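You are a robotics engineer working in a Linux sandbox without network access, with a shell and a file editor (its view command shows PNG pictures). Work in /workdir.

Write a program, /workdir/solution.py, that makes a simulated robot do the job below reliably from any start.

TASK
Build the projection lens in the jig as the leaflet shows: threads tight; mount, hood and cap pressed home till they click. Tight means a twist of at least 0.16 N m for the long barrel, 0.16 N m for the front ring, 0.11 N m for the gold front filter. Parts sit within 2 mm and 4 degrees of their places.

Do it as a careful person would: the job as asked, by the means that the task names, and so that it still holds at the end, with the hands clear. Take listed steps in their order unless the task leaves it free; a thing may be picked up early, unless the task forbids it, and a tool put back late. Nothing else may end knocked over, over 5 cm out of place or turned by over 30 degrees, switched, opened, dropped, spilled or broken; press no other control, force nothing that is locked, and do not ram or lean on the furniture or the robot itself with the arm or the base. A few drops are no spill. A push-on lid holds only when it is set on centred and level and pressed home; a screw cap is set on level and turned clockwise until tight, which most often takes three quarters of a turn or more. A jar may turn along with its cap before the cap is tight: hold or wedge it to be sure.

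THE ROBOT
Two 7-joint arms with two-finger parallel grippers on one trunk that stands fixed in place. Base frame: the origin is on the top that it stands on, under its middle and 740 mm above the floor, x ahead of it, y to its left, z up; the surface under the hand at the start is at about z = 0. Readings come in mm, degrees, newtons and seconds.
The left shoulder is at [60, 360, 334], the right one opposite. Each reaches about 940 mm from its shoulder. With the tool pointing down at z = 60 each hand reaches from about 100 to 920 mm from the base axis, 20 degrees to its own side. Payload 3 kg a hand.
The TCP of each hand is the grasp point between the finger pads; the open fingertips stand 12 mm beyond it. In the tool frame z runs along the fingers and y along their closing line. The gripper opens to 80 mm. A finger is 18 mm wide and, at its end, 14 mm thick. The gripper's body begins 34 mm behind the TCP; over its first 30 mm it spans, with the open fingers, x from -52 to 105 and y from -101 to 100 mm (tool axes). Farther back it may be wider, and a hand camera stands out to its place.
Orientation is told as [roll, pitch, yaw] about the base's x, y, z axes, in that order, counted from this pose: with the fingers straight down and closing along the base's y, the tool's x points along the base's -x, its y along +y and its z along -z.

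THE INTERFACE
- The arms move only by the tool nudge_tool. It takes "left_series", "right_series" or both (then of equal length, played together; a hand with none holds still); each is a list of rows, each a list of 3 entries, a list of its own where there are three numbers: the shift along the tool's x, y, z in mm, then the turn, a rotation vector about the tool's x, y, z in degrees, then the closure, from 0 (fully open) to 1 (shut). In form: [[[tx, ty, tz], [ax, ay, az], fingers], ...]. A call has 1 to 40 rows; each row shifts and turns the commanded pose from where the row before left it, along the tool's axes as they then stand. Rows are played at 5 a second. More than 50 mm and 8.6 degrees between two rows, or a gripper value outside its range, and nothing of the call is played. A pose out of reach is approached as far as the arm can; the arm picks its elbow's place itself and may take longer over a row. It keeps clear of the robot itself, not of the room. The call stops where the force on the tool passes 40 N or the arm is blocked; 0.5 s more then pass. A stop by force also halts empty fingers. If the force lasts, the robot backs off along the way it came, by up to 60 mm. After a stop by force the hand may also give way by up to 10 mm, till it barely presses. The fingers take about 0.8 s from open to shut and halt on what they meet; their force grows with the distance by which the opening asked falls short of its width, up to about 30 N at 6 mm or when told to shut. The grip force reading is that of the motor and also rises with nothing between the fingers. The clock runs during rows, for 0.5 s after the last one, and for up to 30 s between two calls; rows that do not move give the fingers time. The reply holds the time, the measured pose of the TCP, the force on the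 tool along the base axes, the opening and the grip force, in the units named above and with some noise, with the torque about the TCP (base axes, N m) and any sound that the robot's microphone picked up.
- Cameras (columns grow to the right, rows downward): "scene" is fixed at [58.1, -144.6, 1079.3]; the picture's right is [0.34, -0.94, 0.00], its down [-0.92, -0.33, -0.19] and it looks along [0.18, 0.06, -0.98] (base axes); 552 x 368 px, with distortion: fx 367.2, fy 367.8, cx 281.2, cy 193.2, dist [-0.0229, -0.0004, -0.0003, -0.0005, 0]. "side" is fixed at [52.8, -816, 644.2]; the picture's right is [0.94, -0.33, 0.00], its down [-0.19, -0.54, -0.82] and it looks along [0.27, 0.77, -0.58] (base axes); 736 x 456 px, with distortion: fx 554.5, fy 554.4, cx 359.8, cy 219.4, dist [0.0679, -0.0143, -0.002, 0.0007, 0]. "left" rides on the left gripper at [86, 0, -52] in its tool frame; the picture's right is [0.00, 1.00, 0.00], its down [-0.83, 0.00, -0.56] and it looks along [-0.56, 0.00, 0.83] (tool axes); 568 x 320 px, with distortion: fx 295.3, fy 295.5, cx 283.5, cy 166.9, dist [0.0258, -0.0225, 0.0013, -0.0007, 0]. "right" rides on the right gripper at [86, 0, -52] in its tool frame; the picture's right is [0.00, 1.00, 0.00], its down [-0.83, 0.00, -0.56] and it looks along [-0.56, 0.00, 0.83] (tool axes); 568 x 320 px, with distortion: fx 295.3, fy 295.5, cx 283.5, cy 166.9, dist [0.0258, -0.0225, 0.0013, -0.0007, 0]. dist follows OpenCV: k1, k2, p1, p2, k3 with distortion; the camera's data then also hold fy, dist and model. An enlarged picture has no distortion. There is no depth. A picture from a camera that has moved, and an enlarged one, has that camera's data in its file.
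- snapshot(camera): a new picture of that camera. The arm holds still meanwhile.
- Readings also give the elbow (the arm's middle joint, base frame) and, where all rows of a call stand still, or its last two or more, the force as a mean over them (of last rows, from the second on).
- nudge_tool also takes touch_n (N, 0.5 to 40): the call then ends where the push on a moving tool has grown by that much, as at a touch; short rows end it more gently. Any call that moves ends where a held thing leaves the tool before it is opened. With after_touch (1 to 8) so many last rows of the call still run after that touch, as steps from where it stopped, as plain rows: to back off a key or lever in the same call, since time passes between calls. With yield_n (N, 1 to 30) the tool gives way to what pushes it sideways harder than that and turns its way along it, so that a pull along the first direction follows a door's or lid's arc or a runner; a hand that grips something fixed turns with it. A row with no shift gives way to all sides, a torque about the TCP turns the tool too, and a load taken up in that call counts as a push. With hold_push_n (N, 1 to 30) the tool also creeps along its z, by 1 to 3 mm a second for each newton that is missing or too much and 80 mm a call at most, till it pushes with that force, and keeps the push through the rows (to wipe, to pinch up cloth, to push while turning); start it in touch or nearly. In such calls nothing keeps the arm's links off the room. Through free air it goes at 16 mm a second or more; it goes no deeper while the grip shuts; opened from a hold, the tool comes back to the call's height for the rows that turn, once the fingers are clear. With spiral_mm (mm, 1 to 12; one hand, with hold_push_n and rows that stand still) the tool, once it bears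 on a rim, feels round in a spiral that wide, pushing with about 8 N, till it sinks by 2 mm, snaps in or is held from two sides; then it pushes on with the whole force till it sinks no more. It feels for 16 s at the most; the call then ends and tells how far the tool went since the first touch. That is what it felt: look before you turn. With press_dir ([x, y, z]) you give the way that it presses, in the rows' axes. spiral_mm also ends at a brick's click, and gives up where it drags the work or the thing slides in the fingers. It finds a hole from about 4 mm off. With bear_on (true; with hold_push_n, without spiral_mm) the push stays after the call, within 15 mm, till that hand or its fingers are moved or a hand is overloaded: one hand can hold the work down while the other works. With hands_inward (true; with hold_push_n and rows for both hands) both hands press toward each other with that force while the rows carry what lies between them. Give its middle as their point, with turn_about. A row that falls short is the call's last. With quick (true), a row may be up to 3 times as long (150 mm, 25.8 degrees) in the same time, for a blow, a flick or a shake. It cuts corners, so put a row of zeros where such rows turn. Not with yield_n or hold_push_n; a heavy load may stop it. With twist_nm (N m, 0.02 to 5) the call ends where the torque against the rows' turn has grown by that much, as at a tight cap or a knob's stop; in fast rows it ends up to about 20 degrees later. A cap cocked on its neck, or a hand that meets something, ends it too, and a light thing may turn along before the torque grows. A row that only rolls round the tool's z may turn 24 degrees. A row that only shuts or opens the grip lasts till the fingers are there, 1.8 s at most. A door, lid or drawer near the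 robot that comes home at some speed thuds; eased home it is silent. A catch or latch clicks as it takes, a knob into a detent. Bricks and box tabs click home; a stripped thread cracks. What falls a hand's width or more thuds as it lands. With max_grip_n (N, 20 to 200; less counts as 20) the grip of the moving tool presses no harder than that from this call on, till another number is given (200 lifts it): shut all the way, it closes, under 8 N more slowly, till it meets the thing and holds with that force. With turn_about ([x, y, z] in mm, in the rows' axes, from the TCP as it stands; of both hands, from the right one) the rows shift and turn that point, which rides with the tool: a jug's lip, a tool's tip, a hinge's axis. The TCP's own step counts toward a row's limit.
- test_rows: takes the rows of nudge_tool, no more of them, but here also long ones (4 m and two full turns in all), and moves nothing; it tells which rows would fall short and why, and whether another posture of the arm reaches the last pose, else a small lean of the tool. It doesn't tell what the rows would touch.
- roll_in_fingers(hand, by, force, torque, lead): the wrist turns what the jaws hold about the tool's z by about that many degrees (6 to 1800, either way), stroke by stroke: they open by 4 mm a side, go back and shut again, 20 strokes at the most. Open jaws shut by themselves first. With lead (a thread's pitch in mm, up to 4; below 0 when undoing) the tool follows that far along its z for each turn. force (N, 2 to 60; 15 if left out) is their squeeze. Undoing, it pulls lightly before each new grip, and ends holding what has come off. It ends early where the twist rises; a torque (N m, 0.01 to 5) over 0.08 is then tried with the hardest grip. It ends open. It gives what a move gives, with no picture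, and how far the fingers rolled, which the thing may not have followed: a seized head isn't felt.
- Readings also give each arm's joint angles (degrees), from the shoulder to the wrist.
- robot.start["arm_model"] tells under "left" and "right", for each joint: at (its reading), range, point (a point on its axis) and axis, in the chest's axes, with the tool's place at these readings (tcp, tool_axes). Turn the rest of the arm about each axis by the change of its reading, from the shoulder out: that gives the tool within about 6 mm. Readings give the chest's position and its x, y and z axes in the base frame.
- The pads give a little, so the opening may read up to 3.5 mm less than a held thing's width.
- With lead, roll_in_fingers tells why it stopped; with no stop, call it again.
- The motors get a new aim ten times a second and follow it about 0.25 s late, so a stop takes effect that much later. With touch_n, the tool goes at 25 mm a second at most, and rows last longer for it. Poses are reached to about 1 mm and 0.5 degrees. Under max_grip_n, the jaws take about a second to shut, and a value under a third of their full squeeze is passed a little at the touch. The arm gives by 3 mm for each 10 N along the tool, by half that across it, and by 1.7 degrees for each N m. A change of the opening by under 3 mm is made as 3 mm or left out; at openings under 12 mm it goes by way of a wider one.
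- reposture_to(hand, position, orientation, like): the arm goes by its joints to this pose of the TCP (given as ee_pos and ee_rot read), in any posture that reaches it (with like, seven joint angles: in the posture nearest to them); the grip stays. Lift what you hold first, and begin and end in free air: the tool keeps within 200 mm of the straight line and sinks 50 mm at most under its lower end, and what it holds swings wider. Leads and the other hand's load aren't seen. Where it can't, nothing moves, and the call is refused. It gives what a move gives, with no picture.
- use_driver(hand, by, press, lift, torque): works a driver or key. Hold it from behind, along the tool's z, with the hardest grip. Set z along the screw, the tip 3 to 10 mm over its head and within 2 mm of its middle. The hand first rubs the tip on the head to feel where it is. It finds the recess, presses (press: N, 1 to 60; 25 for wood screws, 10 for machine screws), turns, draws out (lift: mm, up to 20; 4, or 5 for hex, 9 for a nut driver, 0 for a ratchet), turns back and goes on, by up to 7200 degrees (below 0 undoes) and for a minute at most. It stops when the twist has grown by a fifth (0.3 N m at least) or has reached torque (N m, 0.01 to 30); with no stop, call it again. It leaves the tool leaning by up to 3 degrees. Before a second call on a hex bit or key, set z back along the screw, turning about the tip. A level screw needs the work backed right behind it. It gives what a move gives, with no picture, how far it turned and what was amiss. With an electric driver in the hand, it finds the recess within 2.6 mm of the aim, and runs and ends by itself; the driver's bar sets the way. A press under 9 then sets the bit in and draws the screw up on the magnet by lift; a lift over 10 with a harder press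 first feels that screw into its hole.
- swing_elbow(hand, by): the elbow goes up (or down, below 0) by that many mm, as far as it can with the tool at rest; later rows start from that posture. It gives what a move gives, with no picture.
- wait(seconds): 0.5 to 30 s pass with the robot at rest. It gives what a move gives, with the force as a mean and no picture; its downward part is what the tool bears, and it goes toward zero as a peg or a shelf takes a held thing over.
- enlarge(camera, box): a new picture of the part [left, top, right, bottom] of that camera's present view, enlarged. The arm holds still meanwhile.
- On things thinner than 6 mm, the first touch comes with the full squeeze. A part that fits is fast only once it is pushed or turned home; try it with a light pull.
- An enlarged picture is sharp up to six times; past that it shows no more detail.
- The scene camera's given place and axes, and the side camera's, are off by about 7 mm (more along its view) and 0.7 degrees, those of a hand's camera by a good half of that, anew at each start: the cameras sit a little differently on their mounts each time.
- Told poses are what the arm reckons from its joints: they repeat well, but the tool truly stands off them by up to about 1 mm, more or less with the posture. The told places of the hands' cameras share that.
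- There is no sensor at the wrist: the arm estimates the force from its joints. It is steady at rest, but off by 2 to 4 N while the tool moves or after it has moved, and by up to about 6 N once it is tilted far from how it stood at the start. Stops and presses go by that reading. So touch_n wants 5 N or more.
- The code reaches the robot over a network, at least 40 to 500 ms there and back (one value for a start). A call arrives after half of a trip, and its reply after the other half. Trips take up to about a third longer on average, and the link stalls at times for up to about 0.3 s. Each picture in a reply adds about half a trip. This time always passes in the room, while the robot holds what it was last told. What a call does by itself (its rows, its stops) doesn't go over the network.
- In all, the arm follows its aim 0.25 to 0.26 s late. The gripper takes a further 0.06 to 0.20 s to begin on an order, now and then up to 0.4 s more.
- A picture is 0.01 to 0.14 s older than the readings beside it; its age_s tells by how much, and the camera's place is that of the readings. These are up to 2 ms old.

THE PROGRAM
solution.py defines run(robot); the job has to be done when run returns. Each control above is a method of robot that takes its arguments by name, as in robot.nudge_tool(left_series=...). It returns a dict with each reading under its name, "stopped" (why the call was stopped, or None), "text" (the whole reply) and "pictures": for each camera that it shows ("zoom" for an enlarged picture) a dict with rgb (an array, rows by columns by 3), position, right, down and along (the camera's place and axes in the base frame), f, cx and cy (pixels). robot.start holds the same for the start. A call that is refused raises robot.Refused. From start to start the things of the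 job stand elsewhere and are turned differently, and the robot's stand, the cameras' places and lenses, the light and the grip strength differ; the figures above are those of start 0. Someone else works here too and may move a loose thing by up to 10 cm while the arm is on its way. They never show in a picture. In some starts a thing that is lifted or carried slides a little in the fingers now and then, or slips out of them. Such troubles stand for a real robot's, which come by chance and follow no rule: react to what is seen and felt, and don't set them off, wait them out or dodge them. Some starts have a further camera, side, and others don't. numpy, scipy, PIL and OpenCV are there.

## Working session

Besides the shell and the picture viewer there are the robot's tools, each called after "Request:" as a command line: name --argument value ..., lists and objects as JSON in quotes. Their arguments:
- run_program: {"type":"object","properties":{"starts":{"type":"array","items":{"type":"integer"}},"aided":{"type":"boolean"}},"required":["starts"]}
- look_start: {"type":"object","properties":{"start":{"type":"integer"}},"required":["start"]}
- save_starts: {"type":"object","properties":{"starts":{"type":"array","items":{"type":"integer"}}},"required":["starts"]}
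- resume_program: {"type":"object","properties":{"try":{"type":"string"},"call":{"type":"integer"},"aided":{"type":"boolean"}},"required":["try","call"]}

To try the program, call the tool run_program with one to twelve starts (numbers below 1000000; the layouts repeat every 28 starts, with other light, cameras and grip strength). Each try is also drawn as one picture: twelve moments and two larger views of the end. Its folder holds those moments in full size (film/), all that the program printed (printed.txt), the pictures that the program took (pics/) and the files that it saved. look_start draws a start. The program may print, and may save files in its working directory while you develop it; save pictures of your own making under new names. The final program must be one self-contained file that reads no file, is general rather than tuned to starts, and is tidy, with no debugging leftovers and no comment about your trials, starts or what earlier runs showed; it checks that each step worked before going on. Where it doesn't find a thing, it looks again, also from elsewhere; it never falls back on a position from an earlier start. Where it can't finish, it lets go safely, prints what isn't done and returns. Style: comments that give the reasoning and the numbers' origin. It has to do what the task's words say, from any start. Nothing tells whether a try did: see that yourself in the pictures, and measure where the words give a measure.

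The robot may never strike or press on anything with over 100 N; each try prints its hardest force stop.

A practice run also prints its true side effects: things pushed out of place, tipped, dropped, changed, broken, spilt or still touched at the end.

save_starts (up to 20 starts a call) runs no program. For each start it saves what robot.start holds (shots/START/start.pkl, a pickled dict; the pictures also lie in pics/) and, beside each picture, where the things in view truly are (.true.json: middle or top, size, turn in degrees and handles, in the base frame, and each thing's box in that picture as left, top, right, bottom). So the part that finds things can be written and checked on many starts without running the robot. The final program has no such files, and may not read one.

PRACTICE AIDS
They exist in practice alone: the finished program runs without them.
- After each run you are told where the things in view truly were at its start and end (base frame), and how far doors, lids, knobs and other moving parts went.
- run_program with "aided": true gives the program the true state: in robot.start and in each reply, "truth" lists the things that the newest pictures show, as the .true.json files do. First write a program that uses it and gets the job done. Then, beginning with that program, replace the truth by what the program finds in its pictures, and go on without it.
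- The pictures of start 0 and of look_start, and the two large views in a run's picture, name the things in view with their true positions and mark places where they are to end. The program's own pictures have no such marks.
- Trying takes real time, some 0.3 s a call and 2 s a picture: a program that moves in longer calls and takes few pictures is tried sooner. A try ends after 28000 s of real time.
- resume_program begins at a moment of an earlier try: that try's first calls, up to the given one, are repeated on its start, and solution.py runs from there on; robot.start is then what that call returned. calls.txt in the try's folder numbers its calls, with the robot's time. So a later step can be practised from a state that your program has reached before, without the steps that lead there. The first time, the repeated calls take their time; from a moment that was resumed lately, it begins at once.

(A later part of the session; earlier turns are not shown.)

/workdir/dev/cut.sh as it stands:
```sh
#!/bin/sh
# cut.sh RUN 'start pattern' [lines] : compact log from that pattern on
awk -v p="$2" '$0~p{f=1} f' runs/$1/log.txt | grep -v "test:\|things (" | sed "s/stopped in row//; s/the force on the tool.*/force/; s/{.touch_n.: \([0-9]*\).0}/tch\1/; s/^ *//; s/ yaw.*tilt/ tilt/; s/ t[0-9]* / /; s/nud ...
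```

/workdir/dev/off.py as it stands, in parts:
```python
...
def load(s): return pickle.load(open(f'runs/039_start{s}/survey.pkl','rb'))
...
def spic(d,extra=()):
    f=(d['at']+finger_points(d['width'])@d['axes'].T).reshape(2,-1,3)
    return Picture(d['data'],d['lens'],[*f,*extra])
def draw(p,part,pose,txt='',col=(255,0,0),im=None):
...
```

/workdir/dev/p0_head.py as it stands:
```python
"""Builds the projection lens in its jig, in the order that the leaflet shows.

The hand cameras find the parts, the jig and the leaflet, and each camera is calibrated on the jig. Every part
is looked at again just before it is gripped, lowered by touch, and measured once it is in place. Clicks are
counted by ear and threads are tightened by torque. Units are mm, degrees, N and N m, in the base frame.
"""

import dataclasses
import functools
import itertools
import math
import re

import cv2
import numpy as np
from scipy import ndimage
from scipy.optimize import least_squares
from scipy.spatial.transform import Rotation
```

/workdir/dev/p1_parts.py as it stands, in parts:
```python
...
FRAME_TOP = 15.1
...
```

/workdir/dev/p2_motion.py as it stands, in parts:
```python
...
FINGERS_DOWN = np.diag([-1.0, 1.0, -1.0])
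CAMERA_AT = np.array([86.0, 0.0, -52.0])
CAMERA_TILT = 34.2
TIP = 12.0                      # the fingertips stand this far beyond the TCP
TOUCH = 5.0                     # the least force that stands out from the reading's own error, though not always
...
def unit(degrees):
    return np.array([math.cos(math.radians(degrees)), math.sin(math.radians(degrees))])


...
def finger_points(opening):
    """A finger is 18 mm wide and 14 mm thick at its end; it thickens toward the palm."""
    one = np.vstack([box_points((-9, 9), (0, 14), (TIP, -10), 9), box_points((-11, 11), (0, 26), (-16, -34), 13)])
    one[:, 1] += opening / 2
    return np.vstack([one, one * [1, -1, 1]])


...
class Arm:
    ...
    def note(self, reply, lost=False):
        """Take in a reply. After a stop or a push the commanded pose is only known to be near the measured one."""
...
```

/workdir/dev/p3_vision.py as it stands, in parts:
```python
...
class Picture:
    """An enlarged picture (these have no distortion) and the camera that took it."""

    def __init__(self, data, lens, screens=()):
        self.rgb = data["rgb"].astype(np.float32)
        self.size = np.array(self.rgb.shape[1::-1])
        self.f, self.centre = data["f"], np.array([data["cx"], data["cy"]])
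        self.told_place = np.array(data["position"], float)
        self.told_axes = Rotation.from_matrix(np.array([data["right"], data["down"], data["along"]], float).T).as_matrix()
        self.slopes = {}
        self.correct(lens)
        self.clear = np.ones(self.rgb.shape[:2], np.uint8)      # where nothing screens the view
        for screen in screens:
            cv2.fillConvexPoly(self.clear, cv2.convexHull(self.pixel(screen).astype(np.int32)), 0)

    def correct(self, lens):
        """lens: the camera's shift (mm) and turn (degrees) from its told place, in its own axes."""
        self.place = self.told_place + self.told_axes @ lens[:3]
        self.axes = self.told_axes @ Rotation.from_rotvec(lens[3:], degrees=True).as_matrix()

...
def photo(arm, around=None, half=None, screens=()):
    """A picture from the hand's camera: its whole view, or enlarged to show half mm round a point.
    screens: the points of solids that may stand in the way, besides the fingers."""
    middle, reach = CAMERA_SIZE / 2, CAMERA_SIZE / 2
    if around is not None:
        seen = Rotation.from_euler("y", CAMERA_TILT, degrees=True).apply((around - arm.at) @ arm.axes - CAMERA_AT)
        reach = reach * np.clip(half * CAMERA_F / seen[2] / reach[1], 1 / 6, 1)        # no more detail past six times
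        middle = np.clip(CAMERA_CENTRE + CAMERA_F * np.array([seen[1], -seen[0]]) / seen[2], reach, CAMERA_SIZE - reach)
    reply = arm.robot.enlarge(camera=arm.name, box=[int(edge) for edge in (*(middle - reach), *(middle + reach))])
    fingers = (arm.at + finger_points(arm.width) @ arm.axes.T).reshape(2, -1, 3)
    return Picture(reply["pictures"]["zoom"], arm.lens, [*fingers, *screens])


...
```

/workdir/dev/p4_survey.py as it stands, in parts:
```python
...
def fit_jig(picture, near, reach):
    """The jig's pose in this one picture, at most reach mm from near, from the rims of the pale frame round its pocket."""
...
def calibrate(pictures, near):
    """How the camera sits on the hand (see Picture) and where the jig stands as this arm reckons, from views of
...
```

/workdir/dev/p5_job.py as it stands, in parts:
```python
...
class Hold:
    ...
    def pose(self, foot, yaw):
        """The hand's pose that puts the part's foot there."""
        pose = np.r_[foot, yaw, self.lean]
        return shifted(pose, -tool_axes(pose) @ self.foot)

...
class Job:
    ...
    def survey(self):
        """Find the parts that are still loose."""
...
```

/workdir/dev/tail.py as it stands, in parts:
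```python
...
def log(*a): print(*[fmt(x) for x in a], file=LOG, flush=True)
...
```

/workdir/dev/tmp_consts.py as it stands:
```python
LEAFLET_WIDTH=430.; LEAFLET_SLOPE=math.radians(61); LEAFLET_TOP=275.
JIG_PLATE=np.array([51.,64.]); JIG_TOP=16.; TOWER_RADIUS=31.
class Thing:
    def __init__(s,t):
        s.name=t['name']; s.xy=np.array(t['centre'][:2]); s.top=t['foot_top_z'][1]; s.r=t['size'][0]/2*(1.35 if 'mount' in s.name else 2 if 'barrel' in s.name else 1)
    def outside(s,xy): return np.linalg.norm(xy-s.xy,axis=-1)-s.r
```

```bash
cd /workdir; dev/cut.sh 044_start119 '> fasten aperture ring' 75 | tail -68 | cut -c1-110
```

```text
#518 r 1 [388.7 -19.4 101.6] [0.0 0.0 42.9] F [1.1 0.7 -3.5] T (0.02 0.05 -0.01) w 46.80 
#519 r 1 [388.7 -19.4 98.2] [-0.1 -0.1 43.0] F [1.4 -0.3 -1.0] T (0.14 -0.06 0.12) w 46.80 
#520 r 1 [388.8 -19.4 98.0] [0.0 0.0 42.9] F [1.1 -0.6 1.6] T (0.11 -0.03 0.12) w 46.40 
#521 r 1 [388.7 -19.4 97.8] [0.0 -0.2 42.9] F [2.0 -1.4 7.0] T (0.11 -0.10 0.09) w 46.40 
#522 r 1 [388.7 -19.3 97.7] [-0.1 -0.1 42.9] F [1.3 -2.0 9.7] T (0.07 -0.11 0.09) w 46.40 
#523 r 1 [389.0 -19.0 97.6] [-0.1 0.0 42.9] F [0.2 -2.5 13.1] T (0.01 -0.13 0.09) w 46.40 
#524 r 1 [389.1 -19.3 97.5] [0.0 -0.2 42.9] F [-0.1 -1.5 16.0] T (0.09 -0.12 0.07) w 46.40 
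#525 r 1 [389.3 -19.3 97.2] [0.0 -0.2 42.9] F [-0.7 -1.4 18.6] T (0.06 -0.14 0.06) w 46.40 
#526 r 1 [389.5 -20.2 96.4] [0.0 -0.3 42.9] F [2.5 -3.2 19.1] T (0.21 -0.27 0.15) w 46.40 
#527 r 1 [389.6 -20.1 96.4] [-0.1 -0.3 42.9] F [-0.1 -5.3 26.6] T (0.15 -0.13 0.11) w 46.40 
#528 r 3 [389.5 -19.7 96.5] [-0.3 -0.2 42.9] F [3.2 -2.4 1.8] T (0.14 -0.32 0.09) w 46.40 
#529 r 2 [388.7 -19.7 96.5] [0.1 0.2 42.9] F [0.6 -0.8 1.1] T (0.15 -0.10 0.00) w 62.80 
> thumb R long barrel
#530 r 1 [388.6 -19.1 133.5] [0.1 0.2 42.9] F [0.6 -0.7 0.9] T (0.12 -0.10 -0.09) w 62.80 
#531 r 2 [388.6 -18.9 133.4] [0.1 0.2 42.9] F [0.8 -0.4 1.1] T (0.10 -0.08 -0.09) w 30.40 
#532 r 2 [388.4 -18.9 126.6] [0.1 0.2 43.0] F [0.1 -0.6 1.6] T (0.12 -0.20 0.09) w 30.40 
#533 r 1 [388.2 -18.9 125.1] [0.1 0.2 42.9] F [-0.4 -1.1 2.5] T (0.18 -0.20 0.04) w 30.40 
#534 r 1 [388.3 -18.9 124.7] [0.1 0.2 42.9] F [-0.8 -1.5 3.6] T (0.21 -0.24 0.00) w 30.40 
#535 r 1 [388.3 -18.8 124.6] [0.0 0.1 42.9] F [-2.2 -2.2 9.0] T (0.19 -0.26 0.00) w 30.40 
#536 r 1 [388.4 -18.9 124.6] [0.1 0.1 42.9] F [-3.1 -0.6 11.4] T (0.21 -0.26 0.00) w 30.40 
#537 r 1 [388.3 -19.0 124.6] [0.1 0.0 42.9] F [-1.0 -0.7 13.7] T (0.20 -0.25 0.01) w 30.40 
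#538 r 1 [388.4 -18.9 124.6] [0.1 0.0 42.9] F [-2.5 -1.8 20.3] T (0.16 -0.22 0.02) w 30.40 
#539 r 1 [388.4 -18.9 124.6] [0.1 0.0 42.9] F [-3.4 -2.2 22.8] T (0.15 -0.22 0.02) w 30.40 
#540 r 1 [388.5 -18.9 124.6] [0.1 0.1 42.9] F [-4.4 -2.8 26.6] T (0.13 -0.18 0.02) w 30.40 
#541 r 1 [388.5 -18.8 124.6] [0.1 0.1 42.9] F [-5.3 -3.6 29.7] T (0.10 -0.20 0.01) w 30.40 
#542 r 1 [388.9 -18.7 124.6] [0.0 0.0 42.9] F [-4.1 -4.3 35.1] T (0.09 -0.20 0.04) w 30.40 
#543 r 3 [388.7 -19.1 124.8] [0.1 0.2 42.9] F [0.0 -1.0 2.0] T (0.21 -0.19 -0.01) w 30.40 
#544 r 1 [388.2 -19.3 133.4] [0.1 0.2 42.9] F [1.4 -0.5 1.3] T (0.06 0.03 -0.16) w 30.40 
#545 r 2 [388.1 -19.2 133.3] [0.1 0.2 42.9] F [1.5 -0.6 1.5] T (0.07 0.05 -0.17) w 62.80 
> lift_and_press R long barrel
#546 r 3 [389.4 -18.7 98.7] [0.1 0.2 43.0] F [0.3 1.1 1.3] T (-0.07 -0.13 0.06) w 62.80 
#547 r 2 [389.1 -19.2 98.5] [-0.1 -0.2 43.0] F [3.4 0.9 1.3] T (-0.05 -0.16 -0.01) w 46.40 
#548 r 1 [389.1 -19.2 98.5] [0.0 -0.2 43.0] F [2.3 1.2 -2.2] T (-0.05 -0.14 0.00) w 46.40 
#549 r 1 [388.9 -19.1 99.9] [-0.3 -0.3 43.0] F [2.6 -0.1 -3.0] T (0.03 -0.34 -0.06) w 46.40 
#550 r 1 [389.1 -19.2 100.4] [-0.2 -0.1 43.0] F [1.5 0.0 -3.8] T (0.04 -0.26 -0.10) w 46.40 
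#551 r 1 [389.3 -19.3 101.3] [-0.1 0.0 42.9] F [1.2 0.0 -3.1] T (-0.01 -0.16 -0.13) w 46.40 
#552 r 1 [389.0 -19.3 102.8] [0.0 0.0 42.9] F [1.0 -0.3 -2.8] T (0.08 -0.04 -0.14) w 46.40 
#553 r 1 [389.5 -18.9 99.3] [0.0 0.0 43.0] F [1.1 -1.0 4.1] T (0.08 -0.03 -0.12) w 46.40 
#554 r 1 [389.2 -19.0 99.2] [-0.1 -0.2 43.0] F [2.8 -0.8 6.9] T (0.05 -0.09 -0.08) w 46.40 
#555 r 1 [389.3 -18.9 99.1] [-0.1 -0.1 43.0] F [2.1 -1.2 9.9] T (-0.01 -0.07 -0.08) w 46.40 
#556 r 1 [389.3 -18.8 99.0] [-0.1 0.0 43.0] F [1.5 -1.6 12.9] T (-0.05 -0.03 -0.08) w 46.40 
#557 r 1 [389.4 -18.7 98.9] [-0.2 0.0 43.0] F [0.7 -1.9 16.1] T (-0.13 -0.03 -0.07) w 46.40 
#558 r 1 [389.4 -19.3 98.8] [-0.1 -0.3 42.9] F [1.5 -0.8 17.3] T (-0.01 -0.20 -0.08) w 46.40 
#559 r 1 [390.1 -19.9 97.7] [0.0 -0.3 43.0] F [3.1 -4.5 19.6] T (0.22 -0.22 0.13) w 46.40 
#560 r 1 [390.1 -19.9 97.7] [0.0 -0.3 42.9] F [-0.2 -5.4 24.9] T (0.21 -0.18 0.05) w 46.40 
#561 r 2 [389.9 -19.4 97.9] [-0.2 -0.2 43.0] F [3.1 -2.7 1.9] T (0.14 -0.24 0.04) w 46.40 
#562 r 2 [388.8 -19.1 97.6] [0.1 0.2 43.0] F [1.8 -0.9 0.1] T (0.21 0.13 0.05) w 62.80 
> thumb R long barrel
#563 r 1 [388.2 -18.4 133.1] [0.1 0.0 43.0] F [2.6 -1.2 1.2] T (0.21 0.20 -0.10) w 62.80 
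#564 r 2 [388.1 -18.5 133.2] [0.2 -0.1 42.9] F [2.9 -1.5 1.4] T (0.22 0.19 -0.10) w 30.40 
#565 r 2 [388.3 -18.8 126.5] [0.2 0.0 42.9] F [3.4 -1.4 1.4] T (0.07 0.23 0.05) w 30.40 
#566 r 1 [388.1 -18.9 125.7] [0.2 0.0 42.9] F [3.1 -1.2 1.4] T (0.06 0.23 0.03) w 30.40 
#567 r 1 [388.3 -18.8 124.9] [0.1 0.0 42.9] F [2.7 -2.0 3.6] T (0.10 0.19 0.02) w 30.40 
#568 r 1 [388.3 -18.8 124.8] [0.0 0.0 42.9] F [1.5 -2.9 8.4] T (0.08 0.19 0.02) w 30.40 
#569 r 1 [388.4 -18.9 124.8] [0.1 -0.1 42.9] F [0.6 -1.1 11.1] T (0.08 0.19 -0.01) w 30.40 
#570 r 1 [388.2 -18.9 124.8] [0.1 -0.1 42.9] F [2.7 -1.1 13.2] T (0.07 0.21 0.02) w 30.40 
#571 r 1 [388.3 -18.9 124.8] [0.1 -0.1 42.9] F [1.7 -1.9 19.4] T (0.03 0.26 0.05) w 30.40 
#572 r 1 [388.4 -18.9 124.8] [0.1 -0.1 42.9] F [0.8 -2.8 22.6] T (0.03 0.30 0.05) w 30.40 
#573 r 1 [388.4 -18.8 124.8] [0.1 -0.1 42.9] F [-0.6 -3.7 26.1] T (0.01 0.28 0.04) w 30.40 
#574 r 1 [388.5 -18.8 124.7] [0.1 -0.1 42.9] F [-2.2 -4.4 32.0] T (-0.04 0.30 0.06) w 30.40 
#575 r 1 [388.6 -18.7 124.7] [0.1 -0.1 42.9] F [-3.4 -5.1 35.9] T (-0.07 0.32 0.06) w 30.40 
#576 r 3 [388.3 -18.9 124.9] [0.1 0.0 42.9] F [2.6 -1.7 1.7] T (0.14 0.23 0.05) w 30.40 
#577 r 1 [387.9 -18.9 133.0] [0.2 -0.1 43.0] F [3.1 -1.5 2.5] T (0.16 0.11 -0.05) w 30.40 
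#578 r 2 [388.1 -19.0 132.9] [0.2 -0.1 42.9] F [3.0 -1.6 2.5] T (0.16 0.11 -0.04) w 62.80 
> lift_and_press R long barrel
#579 r 3 [389.3 -18.9 97.9] [0.2 0.0 42.9] F [0.3 1.1 0.9] T (-0.01 -0.05 -0.03) w 62.80 
#580 r 2 [389.7 -19.2 98.3] [0.0 0.0 42.9] F [1.1 -0.8 -0.4] T (0.12 -0.01 0.00) w 46.40 
#581 r 1 [389.4 -19.1 99.3] [-0.2 0.0 42.9] F [1.5 0.2 -0.2] T (-0.02 -0.05 0.00) w 46.40 
```

```bash
cd /workdir; for r in 044_start116 044_start117 044_start118 044_start119; do echo == $r; grep "  cal " runs/$r/log.txt | sed 's/.*) //' | tr '\n' ' '; echo; grep " roll \|fit long barrel \[3[349]\|fit front ring \[3[89]\|fit gold front filter \[3[89]\|HEARD snap\|> screw" runs/$r/log.txt | awk '/> screw/{f=1} f' | sed "s/^ *//; s/{.*}//; s/ F \[.*) w / w /; s/ t[0-9]* / /; s/, / /g; s/  */ /g" | cut -c1-100 | head -22; done; ls runs/044_start117/pics | head -4;  ls runs/044_start117/pics | wc -l
```

```text
== 044_start116
[390.2, -19.4, -0.3, -0.0] [389.4, -19.8, -0.2, -0.1] 
> screw R long barrel
#662 r roll 0 [389.8 -20.5 97.1] [-0.3 -0.6 42.6] w 70.50 720.00 
#665 r roll 0 [389.8 -20.6 98.7] [0.0 -0.3 107.2] w 69.90 334.00 the twist at the wrist rose to the 
#668 r roll 0 [389.6 -19.8 99.6] [0.0 0.2 106.1] w 47.00 1.00 it has come off its thread and is stil
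#671 r roll 0 [389.5 -19.7 99.4] [0.0 0.1 104.1] w 47.00 1.00 it has come off its thread and is stil
#674 r roll 0 [389.6 -19.2 99.4] [0.0 0.0 101.6] w 70.80 1.00 the twist at the wrist rose to the tor
#677 r roll 0 [389.9 -19.9 99.4] [0.0 0.0 98.2] w 70.50 2.00 the twist at the wrist rose to the torq
fit long barrel [390.1 -19.0 17.2 -0.0] 0.87 misfit 0.26
fit long barrel [390.2 -19.0 17.2 -0.0] 0.86 misfit 0.24
fit long barrel [390.9 -18.8 17.2 -0.0] 0.85 misfit 0.24
#819 r nudg 1 [391.0 -19.4 96.8] [-0.1 -0.4 43.2] w 46.40 HEARD snap 
fit long barrel [390.2 -19.2 17.2 -0.0] 0.85 misfit 0.30
== 044_start117
[388.6, -120.2, -0.2, -0.5] [389.0, -120.1, -0.5, -0.2] 
> screw R long barrel
#328 r roll 0 [388.3 -120.3 99.4] [0.2 -0.1 1.9] w 46.50 31.00 HEARD pop it has come off its thread 
#329 r nudg 2 [388.4 -120.3 99.4] [0.3 0.0 1.9] w 62.60 HEARD snap 
#331 r roll 0 [390.5 -120.1 96.8] [0.0 -0.6 1.2] w 70.40 720.00 
#334 r roll 0 [389.9 -120.2 98.9] [0.3 -0.2 98.3] w 46.80 320.00 it has come off its thread and is s
#337 r roll 0 [389.8 -119.7 99.8] [0.1 -0.1 89.7] w 71.00 2.00 HEARD pop the twist at the wrist rose
#340 r roll 0 [389.7 -121.0 99.8] [0.0 -0.2 79.9] w 71.60 2.00 the twist at the wrist rose to the to
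#382 r nudg 1 [389.7 -120.5 98.6] [0.1 -0.2 79.8] w 46.50 HEARD snap 
#523 r nudg 1 [389.0 -120.6 98.7] [0.0 -0.1 33.2] w 46.50 HEARD snap 
#562 l nudg 1 [388.9 -120.1 98.5] [0.0 0.1 -148.7] w 46.20 HEARD snap 
fit front ring [389.0 -120.1 101.8 -0.5] 0.75 misfit 0.49
> screw R front ring
#601 r roll 0 [389.7 -120.0 115.9] [0.0 -0.5 33.1] w 69.10 720.00 
#604 r roll 0 [389.8 -119.8 117.0] [0.4 0.1 97.1] w 68.50 351.00 the twist at the wrist rose to the 
#607 r roll 0 [389.7 -120.1 119.2] [0.0 0.2 90.2] w 69.40 2.00 HEARD pop the twist at the wrist rose
#610 r roll 0 [389.3 -119.7 120.2] [0.1 -0.1 78.7] w 68.80 2.00 the twist at the wrist rose to the t
#695 r nudg 1 [389.6 -120.4 117.8] [0.0 0.2 78.5] w 53.60 HEARD snap 
fit front ring [388.7 -120.0 98.8 -0.5] 0.76 misfit 0.59
fit gold front filter [389.0 -120.0 117.2 -0.2] 0.84 misfit 0.64
> screw L gold front filter
#720 l roll 0 [389.3 -119.9 135.1] [0.0 0.4 130.2] w 51.10 262.00 HEARD pop it has come off its thre
#723 l roll 0 [389.7 -119.8 134.0] [-0.4 0.0 -109.3] w 64.80 446.00 the twist at the wrist rose to t
== 044_start118
[390.7, -119.5, 0.2, -0.5] [390.3, -119.6, -0.1, -0.0] 
> screw R long barrel
#533 r roll 0 [391.1 -120.1 99.8] [-0.3 -0.2 -8.5] w 46.80 41.00 HEARD pop it has come off its threa
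#534 r nudg 2 [391.1 -120.2 99.7] [-0.2 -0.2 -8.5] w 62.80 HEARD snap 
#536 r roll 0 [389.9 -120.1 96.7] [-0.1 -0.3 -8.5] w 70.80 720.00 
#539 r roll 0 [390.3 -121.0 100.1] [0.0 -0.1 -58.6] w 46.80 50.00 HEARD pop it has come off its thre
#540 r nudg 2 [390.3 -120.9 100.1] [0.0 -0.1 -58.6] w 62.80 HEARD snap 
#542 r roll 0 [389.7 -119.4 98.9] [-0.1 0.2 94.3] w 71.00 260.00 the twist at the wrist rose to the 
#545 r roll 0 [389.8 -119.2 99.3] [0.1 0.0 90.2] w 69.90 2.00 the twist at the wrist rose to the tor
#548 r roll 0 [390.0 -119.5 99.4] [0.1 0.1 86.8] w 70.10 2.00 the twist at the wrist rose to the tor
fit long barrel [391.0 -118.6 17.7 -0.5] 0.84 misfit 0.41
fit long barrel [390.9 -118.9 17.7 -0.5] 0.84 misfit 0.26
fit long barrel [391.1 -119.0 17.7 -0.5] 0.84 misfit 0.25
== 044_start119
[388.3, -19.6, -0.5, 0.0] [388.8, -19.7, -0.8, -0.7] 
> screw R long barrel
#462 r roll 0 [389.7 -19.3 98.5] [0.0 -0.1 111.2] w 46.80 112.00 HEARD pop it has come off its threa
#463 r nudg 2 [389.7 -19.3 98.5] [0.0 -0.1 111.2] w 62.80 HEARD snap 
#465 r roll 0 [389.7 -20.1 96.9] [0.2 0.8 -69.3] w 71.00 720.00 
#468 r roll 0 [389.6 -20.1 98.8] [-0.2 0.7 108.8] w 46.80 228.00 HEARD pop it has come off its threa
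#471 r roll 0 [390.0 -19.4 98.6] [-0.1 -0.1 100.9] w 70.60 2.00 the twist at the wrist rose to the t
#474 r roll 0 [389.8 -19.2 99.9] [-0.3 -0.2 92.6] w 70.60 2.00 the twist at the wrist rose to the to
#488 r nudg 1 [390.1 -19.3 97.6] [0.0 -0.1 92.6] w 46.00 HEARD snap 
000_left.json
000_left.png
000_right.json
000_right.png
312
```

```bash
cd /workdir; ls runs/044_start119/pics | sed -n '9,40p' | tr '\n' ' '; cat $(ls runs/044_start119/pics/*.json | sed -n 20p); echo; grep -n "calibrate\|cal " runs/044_start119/log.txt; sed -n '/> calibrate R/,/  cal/p' runs/044_start119/log.txt | cut -c1-100 | head -12; ls runs/039_start100; python3 -c "
import pickle;d=pickle.load(open('runs/039_start100/survey.pkl','rb'));print(type(d), d.keys() if isinstance(d,dict) else (len(d),d[0].keys()))"
```

```text
006_zoom.json 006_zoom.png 009_zoom.json 009_zoom.png 011_zoom.json 011_zoom.png 014_zoom.json 014_zoom.png 019_zoom.json 019_zoom.png 022_zoom.json 022_zoom.png 024_zoom.json 024_zoom.png 027_zoom.json 027_zoom.png 030_zoom.json 030_zoom.png 034_zoom.json 034_zoom.png 037_zoom.json 037_zoom.png 041_zoom.json 041_zoom.png 045_zoom.json 045_zoom.png 048_zoom.json 048_zoom.png 052_zoom.json 052_zoom.png 055_zoom.json 055_zoom.png {"position": [448.1, 45.6, 128.7], "right": [0.7205, -0.6936, -0.0017], "down": [-0.5718, -0.5954, 0.5645], "along": [-0.3925, -0.4057, -0.8254], "f": 380.3, "cx": 284.1, "cy": 139.9, "age_s": 0.044}
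15:> calibrate R
24:  cal (-0.99, 0.22, 2.94, 0.31, -0.21, -0.06) [388.3, -19.6, -0.5, 0.0]
26:> calibrate L
35:  cal (-1.35, -0.82, 0.24, -0.11, -0.31, -0.33) [388.8, -19.7, -0.8, -0.7]
> calibrate R
     #23 t38 r nudg 7  [389.9, -16.7, 165.0] [0.1, 0.1, 0.9] F [0.6, 1.7, -0.6] T (-0.05, -0.12, 0.0
     #26 t42 r nudg 9  [389.5, -16.7, 77.0] [-0.2, -0.1, -43.5] F [-1.4, 0.5, 0.8] T (0.03, -0.24, 0
     #29 t47 r nudg 15  [389.8, -16.7, 77.3] [-0.1, -0.3, 46.2] F [-0.9, 1.0, -0.3] T (0.01, -0.12, 
     #32 t50 r nudg 6  [424.6, 19.3, 123.4] [0.0, 24.9, 46.3] F [-1.0, -1.3, 1.5] T (0.20, -0.20, -0
     #35 t54 r nudg 16  [388.6, -17.1, 76.7] [0.2, 0.1, 136.2] F [-0.8, 0.3, 0.4] T (0.11, -0.21, 0.
     #38 t58 r nudg 7  [342.7, 3.9, 124.1] [-0.3, 25.1, 156.0] F [1.0, 0.4, 1.4] T (-0.04, 0.05, 0.0
     #41 t61 r nudg 8  [389.2, -17.1, 165.7] [0.1, -0.1, -178.7] F [0.4, 0.4, 1.9] T (0.05, 0.02, -0
     #44 t64 r nudg 9  [389.3, -16.8, 76.3] [0.0, -0.1, -133.7] F [0.6, 3.4, 0.4] T (-0.27, -0.05, 0
  cal (-0.99, 0.22, 2.94, 0.31, -0.21, -0.06) [388.3, -19.6, -0.5, 0.0]
calls.txt
film
film.png
log.txt
pics
printed.txt
solution.py
survey.pklTraceback (most recent call last):
  File "<string>", line 2, in <module>
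    import pickle;d=pickle.load(open('runs/039_start100/survey.pkl','rb'));print(type(d), d.keys() if isinstance(d,dict) else (len(d),d[0].keys()))
                                                                                                                                      ^^^^^^^^^
AttributeError: 'list' object has no attribute 'keys'
```

```bash
cd /workdir; cat > t18.py <<'E'
exec(open('dev/off.py').read())
def calpics(run):
    L=open(f'runs/{run}/log.txt').read().split('> calibrate ')[1:3]
    files=sorted(glob.glob(f'runs/{run}/pics/*_zoom.json'),key=lambda f:int(os.path.basename(f).split('_')[0]))[:40]
    J=[json.load(open(f)) for f in files]; out={}
    for sec in L:
        arm=sec[0]; sec=sec.split('  cal ')[0]; P=[]
        for m in re.finditer(r'nudg \d+ +(\[.*?\]) (\[.*?\])',sec):
            at=np.array(eval(m[1])); ax=Rotation.from_euler('xyz',eval(m[2]),degrees=True).as_matrix()@FINGERS_DOWN
            if at[2]>300: continue
            d=[np.linalg.norm(np.array(j['position'])-(at+ax@CAMERA_AT)) for j in J]; i=int(np.argmin(d))
            if d[i]>1: continue
            data=dict(J[i],rgb=cv2.imread(files[i][:-5]+'.png')[...,::-1])
            p=Picture(data,np.zeros(6),list((at+finger_points(80)@ax.T).reshape(2,-1,3))); p.at=at; p.ax=ax; P.append(p)
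        out[arm]=P
    return out
if __name__=='__main__':
  RUNS={'043_start110':(340,-20),'043_start111':(390,80),'043_start112':(390,-20),'043_start114':(390,-20),'044_start116':(390,-20),'044_start117':(390,-120),'044_start118':(390,-120),'044_start119':(390,-20)}
  D={}
  for run,xy in RUNS.items():
    for arm,P in calpics(run).items():
        lens,jig,err=calibrate(P,np.r_[xy,0,0.])
        V=[]
        for p in P:
            p.correct(lens); pose,s=fit_jig(p,jig,2)
            V.append(dict(told=(p.told_place,p.told_axes),at=p.at,ax=p.ax,place=(pose[:3]+[0,0,FRAME_TOP]-p.place)@p.axes,side=np.r_[unit(pose[3]),0]@p.axes,s=s,pose=pose))
        D[run,arm]=dict(lens=lens,jig=jig,V=V,xy=xy)
        print(run[4:],arm,len(P),np.round(jig[:3]-np.r_[xy,0],1),round(err,2),' '.join('%.1f,%.1f'%tuple(v['pose'][:2]-jig[:2]) for v in V))
  pickle.dump(D,open('cal.pkl','wb'))
E
python3 t18.py
```

```text
start110 R 1 [0. 0. 0.] inf -0.2,2.6
start110 L 4 [0. 0. 0.] inf 2.0,-1.8 -0.2,-2.4 -2.1,-1.1 -1.7,-0.8Traceback (most recent call last):
  File "/workdir/t18.py", line 22, in <module>
    lens,jig,err=calibrate(P,np.r_[xy,0,0.])
                 ~~~~~~~~~^^^^^^^^^^^^^^^^^^
  File "p4_survey.py", line 124, in calibrate
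ValueError: max() iterable argument is empty
```

```bash
cd /workdir; python3 - <<'E'
import glob,json,os
files=sorted(glob.glob('runs/044_start119/pics/*_zoom.json'),key=lambda f:int(os.path.basename(f).split('_')[0]))[:26]
for f in files: print(os.path.basename(f)[:3],json.load(open(f))['position'],end='; ')
E
sed -n 20,40p runs/044_start119/calls.txt | tr '\n' ';'
```

```text
006 [477.0, 330.8, 408.5]; 009 [380.7, 398.8, 424.9]; 011 [267.0, 139.7, 424.3]; 014 [413.6, 39.9, 414.0]; 019 [475.7, -330.2, 407.9]; 022 [379.2, -398.7, 423.7]; 024 [266.4, -138.6, 425.3]; 027 [414.1, -39.0, 413.8]; 030 [302.6, -17.9, 217.6]; 034 [325.5, 43.0, 129.3]; 037 [328.5, -79.4, 129.1]; 041 [384.3, -21.5, 207.4]; 045 [450.0, -76.8, 129.4]; 048 [393.1, -19.0, 208.3]; 052 [474.4, -14.8, 217.8]; 055 [448.1, 45.6, 128.7]; 063 [302.9, -10.4, 216.7]; 066 [323.3, -74.4, 129.3]; 070 [331.7, 47.8, 129.8]; 073 [384.6, -12.8, 208.2]; 077 [453.1, 39.7, 129.2]; 080 [394.0, -15.2, 208.1]; 084 [474.4, -23.2, 217.5]; 087 [445.7, -82.6, 129.1]; 093 [476.2, 329.8, 409.1]; 094 [476.1, 330.0, 409.2]; 20 34.1 s nudge_tool;21 34.4 s enlarge;22 35.9 s test_rows;23 38.2 s nudge_tool;24 38.5 s enlarge;25 39.1 s test_rows;26 41.9 s nudge_tool;27 42.2 s enlarge;28 42.8 s test_rows;29 46.6 s nudge_tool;30 46.9 s enlarge;31 47.5 s test_rows;32 49.5 s nudge_tool;33 49.9 s enlarge;34 50.4 s test_rows;35 54.4 s nudge_tool;36 54.7 s enlarge;37 55.3 s test_rows;38 57.5 s nudge_tool;39 57.9 s enlarge;40 58.4 s test_rows;
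```

```bash
cd /workdir; sed -i 's/if d\[i\]>1: continue/if d[i]>6: continue/' t18.py; python3 t18.py; python3 - <<'E'
exec(open('/workdir/dev/off.py').read())
D=pickle.load(open('cal.pkl','rb'))
for k in (('044_start119','R'),('044_start117','R')):
    print(k,' '.join('%.1f,%.1f,%.1f'%tuple((v['told'][0]-v['at'])@v['ax']) for v in D[k]['V']))
E
```

```text
start110 R 8 [-0.1  1.6  0.5] 0.12 -0.7,-0.1 -0.1,0.3 -0.0,-0.5 -0.2,0.3 0.5,-0.4 0.1,0.0 0.1,0.2 0.0,0.1
start110 L 8 [-0.4  1.  -0.1] 0.07 -0.3,-0.1 -0.3,-0.2 -0.3,0.4 0.1,0.1 0.0,0.1 0.0,-0.1 -0.5,-0.6 0.2,-0.2
start111 R 8 [-1.8 -0.5 -0.6] 0.07 -0.2,-0.0 -0.2,0.2 0.1,0.0 0.1,0.0 0.3,-0.5 0.1,0.0 0.2,-0.0 0.1,0.2
start111 L 8 [-0.8 -0.6 -0. ] 0.08 -0.1,0.0 -0.2,-0.1 -0.1,0.0 0.1,0.0 0.1,-0.1 0.0,0.0 0.2,0.2 0.3,-0.2
start112 R 8 [ 1.2 -0.7 -0.1] 0.09 -0.8,0.1 -0.6,0.5 -0.2,-0.4 0.2,-0.1 0.1,-0.2 0.1,-0.1 0.3,0.1 -0.2,0.2
start112 L 8 [ 0.2 -0.2  0.2] 0.1 -0.6,0.0 -0.2,-0.1 -0.4,0.3 0.1,0.1 0.1,0.2 -0.1,0.2 0.3,-0.2 0.4,-0.6
start114 R 8 [-0.6  1.3 -1. ] 0.13 -0.4,-0.1 -0.2,0.0 -0.3,-0.4 -0.2,0.3 0.4,-0.5 0.2,0.3 -0.6,-0.1 0.1,-0.1
start114 L 8 [-0.2 -0.4  0.2] 0.11 -0.3,0.1 -0.4,-0.5 -0.1,0.1 0.0,0.2 0.2,0.0 -0.1,-0.2 0.6,0.2 0.3,-0.2
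start116 R 8 [ 0.2  0.6 -0.2] 0.12 -0.2,0.1 -0.3,0.1 -0.4,0.1 0.2,0.1 0.1,0.1 0.1,-0.1 -0.8,-1.0 -0.1,-0.1
start116 L 8 [-0.6  0.2 -0.2] 0.08 -0.2,0.1 -0.2,-0.1 -0.2,0.3 -0.1,-0.1 -0.1,-0.1 0.1,0.1 0.2,-0.1 0.2,-0.3
start117 R 8 [-1.4 -0.2 -0.1] 0.08 -0.6,0.0 -0.3,0.5 -0.5,-0.4 0.0,0.2 0.4,-0.4 0.0,-0.1 0.5,0.0 0.0,0.0
start117 L 8 [-1.  -0.1 -0.5] 0.09 -0.2,0.2 -0.3,-0.2 -0.1,0.0 0.1,-0.0 -0.1,-0.2 0.1,0.0 0.1,0.2 0.1,-0.2
start118 R 8 [0.7 0.5 0.2] 0.13 -0.4,0.0 -0.6,0.4 -0.3,-0.0 0.1,0.1 -0.1,-0.1 0.3,-0.1 0.3,-0.1 -0.1,0.1
start118 L 8 [ 0.3  0.4 -0.1] 0.11 -0.2,-0.2 -0.5,-0.0 -0.3,0.2 0.2,0.0 -0.1,0.1 0.1,0.1 0.2,-0.2 -0.1,0.1
start119 R 8 [-1.7  0.4 -0.5] 0.15 -0.4,-0.1 -0.2,0.3 -0.3,-0.4 -0.1,0.1 -0.1,0.7 -0.1,-0.1 0.3,0.0 0.5,0.1
start119 L 8 [-1.2  0.3 -0.8] 0.09 0.1,0.1 0.4,0.1 0.1,-0.2 0.0,0.0 -0.2,-0.2 -0.1,0.1 -1.1,-0.7 -0.1,-0.2
('044_start119', 'R') 87.4,0.3,-52.4 87.4,-0.9,-52.4 87.4,0.8,-52.3 87.4,0.9,-52.0 85.7,0.8,-52.5 85.8,0.1,-52.8 85.1,-0.3,-52.2 85.6,-0.6,-52.5
('044_start117', 'R') 87.2,-0.5,-52.7 86.7,-1.1,-52.3 87.7,0.4,-52.5 87.5,0.4,-52.2 86.3,0.6,-52.4 86.1,0.8,-52.7 85.1,0.2,-52.7 85.1,-0.6,-52.1
```

```bash
cd /workdir; python3 - <<'E'
exec(open('/workdir/dev/off.py').read())
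D=pickle.load(open('cal.pkl','rb'))
for k,d in D.items():
    A=np.vstack([np.c_[v['ax'],np.eye(3)[:,:2]] for v in d['V']]); y=np.concatenate([v['told'][0]-v['at'] for v in d['V']])
    x=np.linalg.lstsq(A,y,rcond=None)[0]; res=y-A@x
    R0=[v['ax'].T@v['told'][1] for v in d['V']]; m=Rotation.from_matrix(R0).mean()
    rv=np.array([v['ax']@(Rotation.from_matrix(r)*m.inv()).as_rotvec(degrees=True) for r,v in zip(R0,d['V'])])
    bias=d['jig'][:3]-np.r_[d['xy'],0]
    print(k[0][4:],k[1],'mount',np.round(x[:3],1),'b',np.round(x[3:],2),'res %.2f'%res.std(),'jig bias',np.round(bias,1),'left',np.round(bias[:2]-x[3:],1),'rot',np.round(rv.mean(0),2),np.round(rv.std(0),2), np.round(m.as_euler('zxz',degrees=True),1))
E
```

```text
start110 R mount [ 86.4   0.1 -52.4] b [-0.15  1.07] res 0.15 jig bias [-0.1  1.6  0.5] left [0.  0.6] rot [0.05 0.05 0.  ] [0.03 0.02 0.04] [-180.    34.2  -90. ]
start110 L mount [ 86.5  -0.1 -52.4] b [-0.48  0.49] res 0.20 jig bias [-0.4  1.  -0.1] left [0.1 0.5] rot [0.03 0.04 0.  ] [0.03 0.04 0.03] [180.   34.2 -90. ]
start111 R mount [ 86.5   0.  -52.6] b [-1.29 -0.19] res 0.13 jig bias [-1.8 -0.5 -0.6] left [-0.5 -0.3] rot [-0.    0.09 -0.01] [0.04 0.03 0.03] [-180.    34.2  -89.9]
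start111 L mount [ 86.4   0.  -52.5] b [-0.4  -0.24] res 0.15 jig bias [-0.8 -0.6 -0. ] left [-0.4 -0.3] rot [-0.02  0.09  0.  ] [0.02 0.03 0.03] [180.   34.2 -89.9]
start112 R mount [ 86.4   0.2 -52.6] b [ 0.76 -0.96] res 0.27 jig bias [ 1.2 -0.7 -0.1] left [0.4 0.2] rot [ 0.02 -0.01  0.  ] [0.02 0.04 0.05] [-180.    34.2  -90. ]
start112 L mount [ 86.4   0.1 -52.6] b [0.56 0.07] res 0.25 jig bias [ 0.2 -0.2  0.2] left [-0.3 -0.3] rot [-0.03 -0.    0.  ] [0.04 0.05 0.04] [180.   34.2 -90. ]
start114 R mount [ 86.3  -0.1 -52.5] b [-0.52  0.96] res 0.19 jig bias [-0.6  1.3 -1. ] left [-0.1  0.4] rot [ 0.14  0.06 -0.  ] [0.01 0.04 0.04] [-180.    34.2  -90. ]
start114 L mount [ 86.4  -0.1 -52.5] b [-0.48  0.11] res 0.16 jig bias [-0.2 -0.4  0.2] left [ 0.3 -0.5] rot [0.1  0.05 0.  ] [0.03 0.02 0.02] [-180.    34.2  -90. ]
start116 R mount [ 86.4  -0.1 -52.4] b [0.4  1.26] res 0.25 jig bias [ 0.2  0.6 -0.2] left [-0.2 -0.7] rot [-0.06 -0.06  0.  ] [0.03 0.03 0.03] [-180.    34.2  -90. ]
start116 L mount [ 86.4   0.1 -52.5] b [-0.24  0.72] res 0.15 jig bias [-0.6  0.2 -0.2] left [-0.3 -0.5] rot [-0.06 -0.04 -0.01] [0.03 0.02 0.04] [-180.    34.2  -90. ]
start117 R mount [ 86.4  -0.1 -52.5] b [-1.04 -0.31] res 0.20 jig bias [-1.4 -0.2 -0.1] left [-0.4  0.1] rot [ 0.03  0.03 -0.  ] [0.03 0.03 0.04] [-180.    34.2  -90. ]
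start117 L mount [ 86.5   0.  -52.5] b [-0.25 -0.37] res 0.18 jig bias [-1.  -0.1 -0.5] left [-0.7  0.3] rot [ 0.03  0.03 -0.  ] [0.02 0.04 0.05] [180.   34.2 -89.9]
start118 R mount [ 85.5   0.1 -51. ] b [0.9  1.12] res 0.25 jig bias [0.7 0.5 0.2] left [-0.2 -0.6] rot [-0.1  -0.09  0.  ] [0.02 0.05 0.05] [-180.    34.2  -90. ]
start118 L mount [ 86.5  -0.  -52.6] b [-0.08  0.85] res 0.15 jig bias [ 0.3  0.4 -0.1] left [ 0.4 -0.5] rot [-0.08 -0.07 -0.01] [0.03 0.03 0.04] [-180.    34.2  -90. ]
start119 R mount [ 86.5  -0.  -52.4] b [-1.12  0.03] res 0.16 jig bias [-1.7  0.4 -0.5] left [-0.6  0.4] rot [ 0.04  0.12 -0.01] [0.05 0.05 0.05] [-179.9   34.2  -89.9]
start119 L mount [ 86.5  -0.1 -52.5] b [-0.38 -0.21] res 0.22 jig bias [-1.2  0.3 -0.8] left [-0.8  0.5] rot [0.02 0.11 0.  ] [0.04 0.04 0.07] [-180.    34.2  -89.9]
```

```bash
cd /workdir; python3 - <<'E'
def sub(f,a,b):
    s=open(f).read(); assert s.count(a)==1,(f,a); open(f,'w').write(s.replace(a,b))
f='dev/p3_vision.py'
sub(f,'''    """An enlarged picture (these have no distortion) and the camera that took it."""

    def __init__(self, data, lens, screens=()):''','''    """An enlarged picture (these have no distortion) and the camera that took it. The camera's place is worked
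    out from the tool's pose: the place told with a picture differs from that by about 1 mm, too much for these fits."""

    def __init__(self, data, at, axes, lens, screens=()):''')
sub(f,'''        self.told_place = np.array(data["position"], float)
        self.told_axes = Rotation.from_matrix(np.array([data["right"], data["down"], data["along"]], float).T).as_matrix()
''','''        self.told_place, self.told_axes = at + axes @ CAMERA_AT, axes @ CAMERA_AXES
''')
sub(f,'''        seen = Rotation.from_euler("y", CAMERA_TILT, degrees=True).apply((around - arm.at) @ arm.axes - CAMERA_AT)
''','''        seen = ((around - arm.at) @ arm.axes - CAMERA_AT) @ CAMERA_AXES
''')
sub(f,'np.array([seen[1], -seen[0]]) / seen[2]','seen[:2] / seen[2]')
sub(f,'''    reply = arm.robot.enlarge(camera=arm.name, box=[int(edge) for edge in (*(middle - reach), *(middle + reach))])
''','''    reply = arm.note(arm.robot.enlarge(camera=arm.name, box=[int(edge) for edge in (*(middle - reach), *(middle + reach))]))
''')
sub(f,'Picture(reply["pictures"]["zoom"], arm.lens,','Picture(reply["pictures"]["zoom"], arm.at, arm.axes, arm.lens,')
sub('dev/p2_motion.py','''CAMERA_AT = np.array([86.0, 0.0, -52.0])
CAMERA_TILT = 34.2
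''','''CAMERA_AT = np.array([86.4, 0.0, -52.5])                                    # in the tool's frame, as the robot tells it
CAMERA_AXES = Rotation.from_euler("zy", (90, -34.2), degrees=True).as_matrix()  # the picture's right, its down and the view
''')
sub('dev/off.py',"return Picture(d['data'],d['lens'],[*f,*extra])","return Picture(d['data'],d['at'],d['axes'],d['lens'],[*f,*extra])")
sub('t18.py','Picture(data,np.zeros(6),','Picture(data,at,ax,np.zeros(6),')
E
grep -n "CAMERA_TILT" dev/p*.py; python3 -c "
exec(open('dev/off.py').read()); print(CAMERA_AXES.T.round(2))"; python3 t18.py; grep -n "enlarge" dev/x_common.py dev/base0.py | head -3
```

```text
[[ 0.    1.    0.  ]
 [-0.83  0.   -0.56]
 [-0.56  0.    0.83]]
start110 R 8 [0.2 0.4 0. ] 0.13 -0.8,0.1 -0.4,0.4 -0.1,-0.4 0.0,0.1 0.4,-0.2 0.0,-0.2 0.1,0.4 0.1,-0.0
start110 L 8 [ 0.2  0.4 -0.1] 0.12 -0.1,0.1 0.1,-0.4 -0.2,0.4 -0.1,0.0 -0.1,-0.2 -0.1,0.1 -0.5,-0.3 0.0,-0.1
start111 R 8 [-0.2 -0.3 -0.8] 0.14 -0.2,-0.0 -0.1,0.4 -0.1,-0.1 0.2,-0.2 0.0,-0.3 0.0,0.1 0.2,-0.4 -0.4,0.2
start111 L 8 [-0.2 -0.2 -0.2] 0.08 -0.4,0.0 -0.3,-0.4 -0.4,0.2 0.1,-0.2 0.1,0.1 0.1,0.2 0.3,0.0 0.3,-0.4
start112 R 8 [0.3 0.1 0.6] 0.15 -1.0,0.1 -0.7,0.6 -0.2,-0.4 0.1,0.1 0.1,-0.4 0.1,0.1 0.5,0.1 0.4,1.0
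start112 L 8 [-0.3 -0.2  0.2] 0.14 -0.8,0.2 -0.1,-0.6 -0.7,0.9 0.1,-0.1 -0.0,0.0 0.2,0.1 0.4,0.2 0.4,-0.5
start114 R 8 [ 0.1  0.  -0.1] 0.09 -0.4,0.1 -0.2,0.2 -0.2,-0.2 -0.1,-0.2 0.3,-0.3 -0.1,0.1 -0.5,-0.6 0.0,0.1
start114 L 8 [ 0.5 -0.8 -0.3] 0.09 -0.4,-0.1 -0.5,-0.3 -0.4,0.3 0.1,0.2 0.4,0.3 0.0,-0.3 0.6,0.1 0.4,-0.2
start116 R 8 [-0.3 -0.5 -0.1] 0.11 0.0,0.1 -0.3,-0.2 0.0,0.1 0.1,0.1 -0.0,-0.2 0.1,0.0 -1.4,-0.9 -0.1,-0.2
start116 L 8 [-0.5 -0.3 -0.8] 0.08 -0.2,0.1 -0.1,-0.2 -0.1,0.2 -0.1,-0.2 -0.1,0.0 0.2,0.0 0.1,0.1 -0.1,-0.2
start117 R 8 [-0.3 -0.  -1.1] 0.08 -0.2,-0.0 -0.2,0.4 -0.1,-0.2 -0.1,0.2 -0.1,0.1 0.1,0.2 0.1,-0.2 -0.1,0.0
start117 L 8 [-0.6  0.3 -1.4] 0.09 -0.1,0.1 -0.3,-0.1 -0.2,0.2 0.1,-0.2 -0.3,0.0 0.2,0.1 0.1,0.0 0.1,-0.3
start118 R 8 [-0.5 -0.4 -0.2] 0.11 -0.6,-0.2 -0.5,0.7 -0.5,-0.4 -0.1,0.2 0.1,-0.2 0.1,-0.2 0.7,-0.2 0.2,0.4
start118 L 8 [ 0.1 -0.2 -0.7] 0.08 -0.3,0.2 -0.2,-0.1 -0.1,0.0 0.0,-0.1 0.2,0.1 0.1,0.2 0.1,-0.0 0.1,-0.2
start119 R 8 [-0.2  0.  -0.8] 0.17 -0.4,0.1 -0.1,0.2 0.1,0.0 0.0,-0.1 0.4,-1.0 0.0,0.1 0.3,-0.1 0.1,0.4
start119 L 8 [-0.5  0.5 -1.9] 0.09 0.1,0.1 0.1,0.0 0.2,-0.1 0.0,0.0 -0.2,-0.4 -0.1,0.1 0.7,0.4 0.0,0.1
dev/x_common.py:20:    d=arm.robot.enlarge(camera=arm.name,box=[int(u-w),int(v-hh),int(u+w),int(v+hh)])
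dev/base0.py:37:    return robot.enlarge(camera=h,box=[int(u-w),int(v-hh),int(u+w),int(v+hh)])['pictures']['zoom']
```

```bash
cd /workdir; for r in runs/04[34]_*; do awk -v r=$r '/> (click|thumb) . square/{f=1} f&&/HEARD snap/{print r, $3, $6,$7,$8, $13,$14,$15; exit}' $r/log.txt; done; grep -h -A12 "lower orange" runs/044_start11[68]/log.txt | grep -v test: | cut -c1-130 | sed 's/^ *//' | head -14
```

```text
runs/043_start110 r [339.6, -18.7, 42.6] [-2.4, -2.9, 19.3]
runs/043_start111 l [389.7, 79.6, 42.4] [-0.8, 3.5, 21.6]
runs/043_start112 r [391.3, -20.4, 42.5] [-3.1, -0.1, 19.9]
runs/043_start114 l [389.6, -19.8, 42.2] [-1.6, -0.4, 15.8]
runs/044_start116 r [390.8, -18.8, 42.1] [-2.3, -1.0, 16.7]
runs/044_start117 r [388.8, -120.2, 42.3] [-1.4, -0.6, 17.0]
runs/044_start118 r [391.1, -119.7, 42.2] [-0.2, -2.9, 15.3]
runs/044_start119 r [388.8, -19.4, 42.4] [-1.3, -1.4, 22.1]
> lower orange trim ring
#710 t743 r nudg 10  [390.4, -18.4, 143.9] [0.1, 0.1, 58.9] F [0.8, 0.0, 0.0] T (0.08, 0.10, 0.17) w 53.40    
truth orange trim ring (389.00, -20.00, 136.00) (131.00, 142.00) yaw 132.00 tilt 0 rel [2.1, 0.4, 7.9]
#712 t744 r nudg 2  [390.8, -19.6, 130.7] [0.1, 0.1, 58.9] F [0.7, 0.1, 0.5] T (-0.08, 0.08, 0.03) w 53.40    
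#713 t746 r nudg 40 {'touch_n': 5.0} [390.0, -18.6, 124.0] [0.1, 0.1, 115.3] F [0.9, 0.7, -0.3] T (-0.02, 0.20, 0.07) w 53.40
#714 t748 r nudg 2  [389.7, -18.3, 124.4] [0.1, 0.0, 107.1] F [-0.3, 0.2, -2.0] T (0.07, 0.05, 0.04) w 53.40    
#715 t749 r nudg 40 {'touch_n': 5.0} [390.0, -18.4, 124.2] [-0.2, 0.0, 112.3] F [-0.4, -0.4, -0.1] T (0.15, -0.05, 0.02) w 53
#716 t750 r nudg 1  [390.1, -18.5, 127.3] [-0.2, 0.0, 112.3] F [-0.1, -0.9, -0.4] T (0.21, -0.04, 0.14) w 53.40    
#717 t751 r nudg 5  [390.6, -20.7, 126.7] [0.2, 0.0, 82.9] F [0.7, -0.5, 1.3] T (-0.01, 0.22, 0.06) w 53.40    
#718 t754 r nudg 40 {'touch_n': 5.0} [389.7, -20.5, 118.2] [0.2, 0.0, 119.1] F [1.9, -0.2, -0.2] T (0.01, 0.30, 0.12) w 53.10
#719 t755 r nudg 1  [389.8, -20.9, 119.1] [0.2, 0.0, 123.1] F [1.9, -1.1, -0.5] T (0.04, 0.20, -0.01) w 53.10    
#720 t756 r nudg 34 {'touch_n': 5.0} [389.9, -20.3, 117.4] [-0.3, 0.2, 115.5] F [0.8, 0.2, 0.0] T (-0.03, 0.15, 0.14) w 53.10
#721 t757 r nudg 1  [390.0, -20.4, 117.4] [0.2, 0.2, 114.9] F [1.3, 0.6, 0.3] T (-0.03, 0.32, 0.12) w 53.10    
--
```

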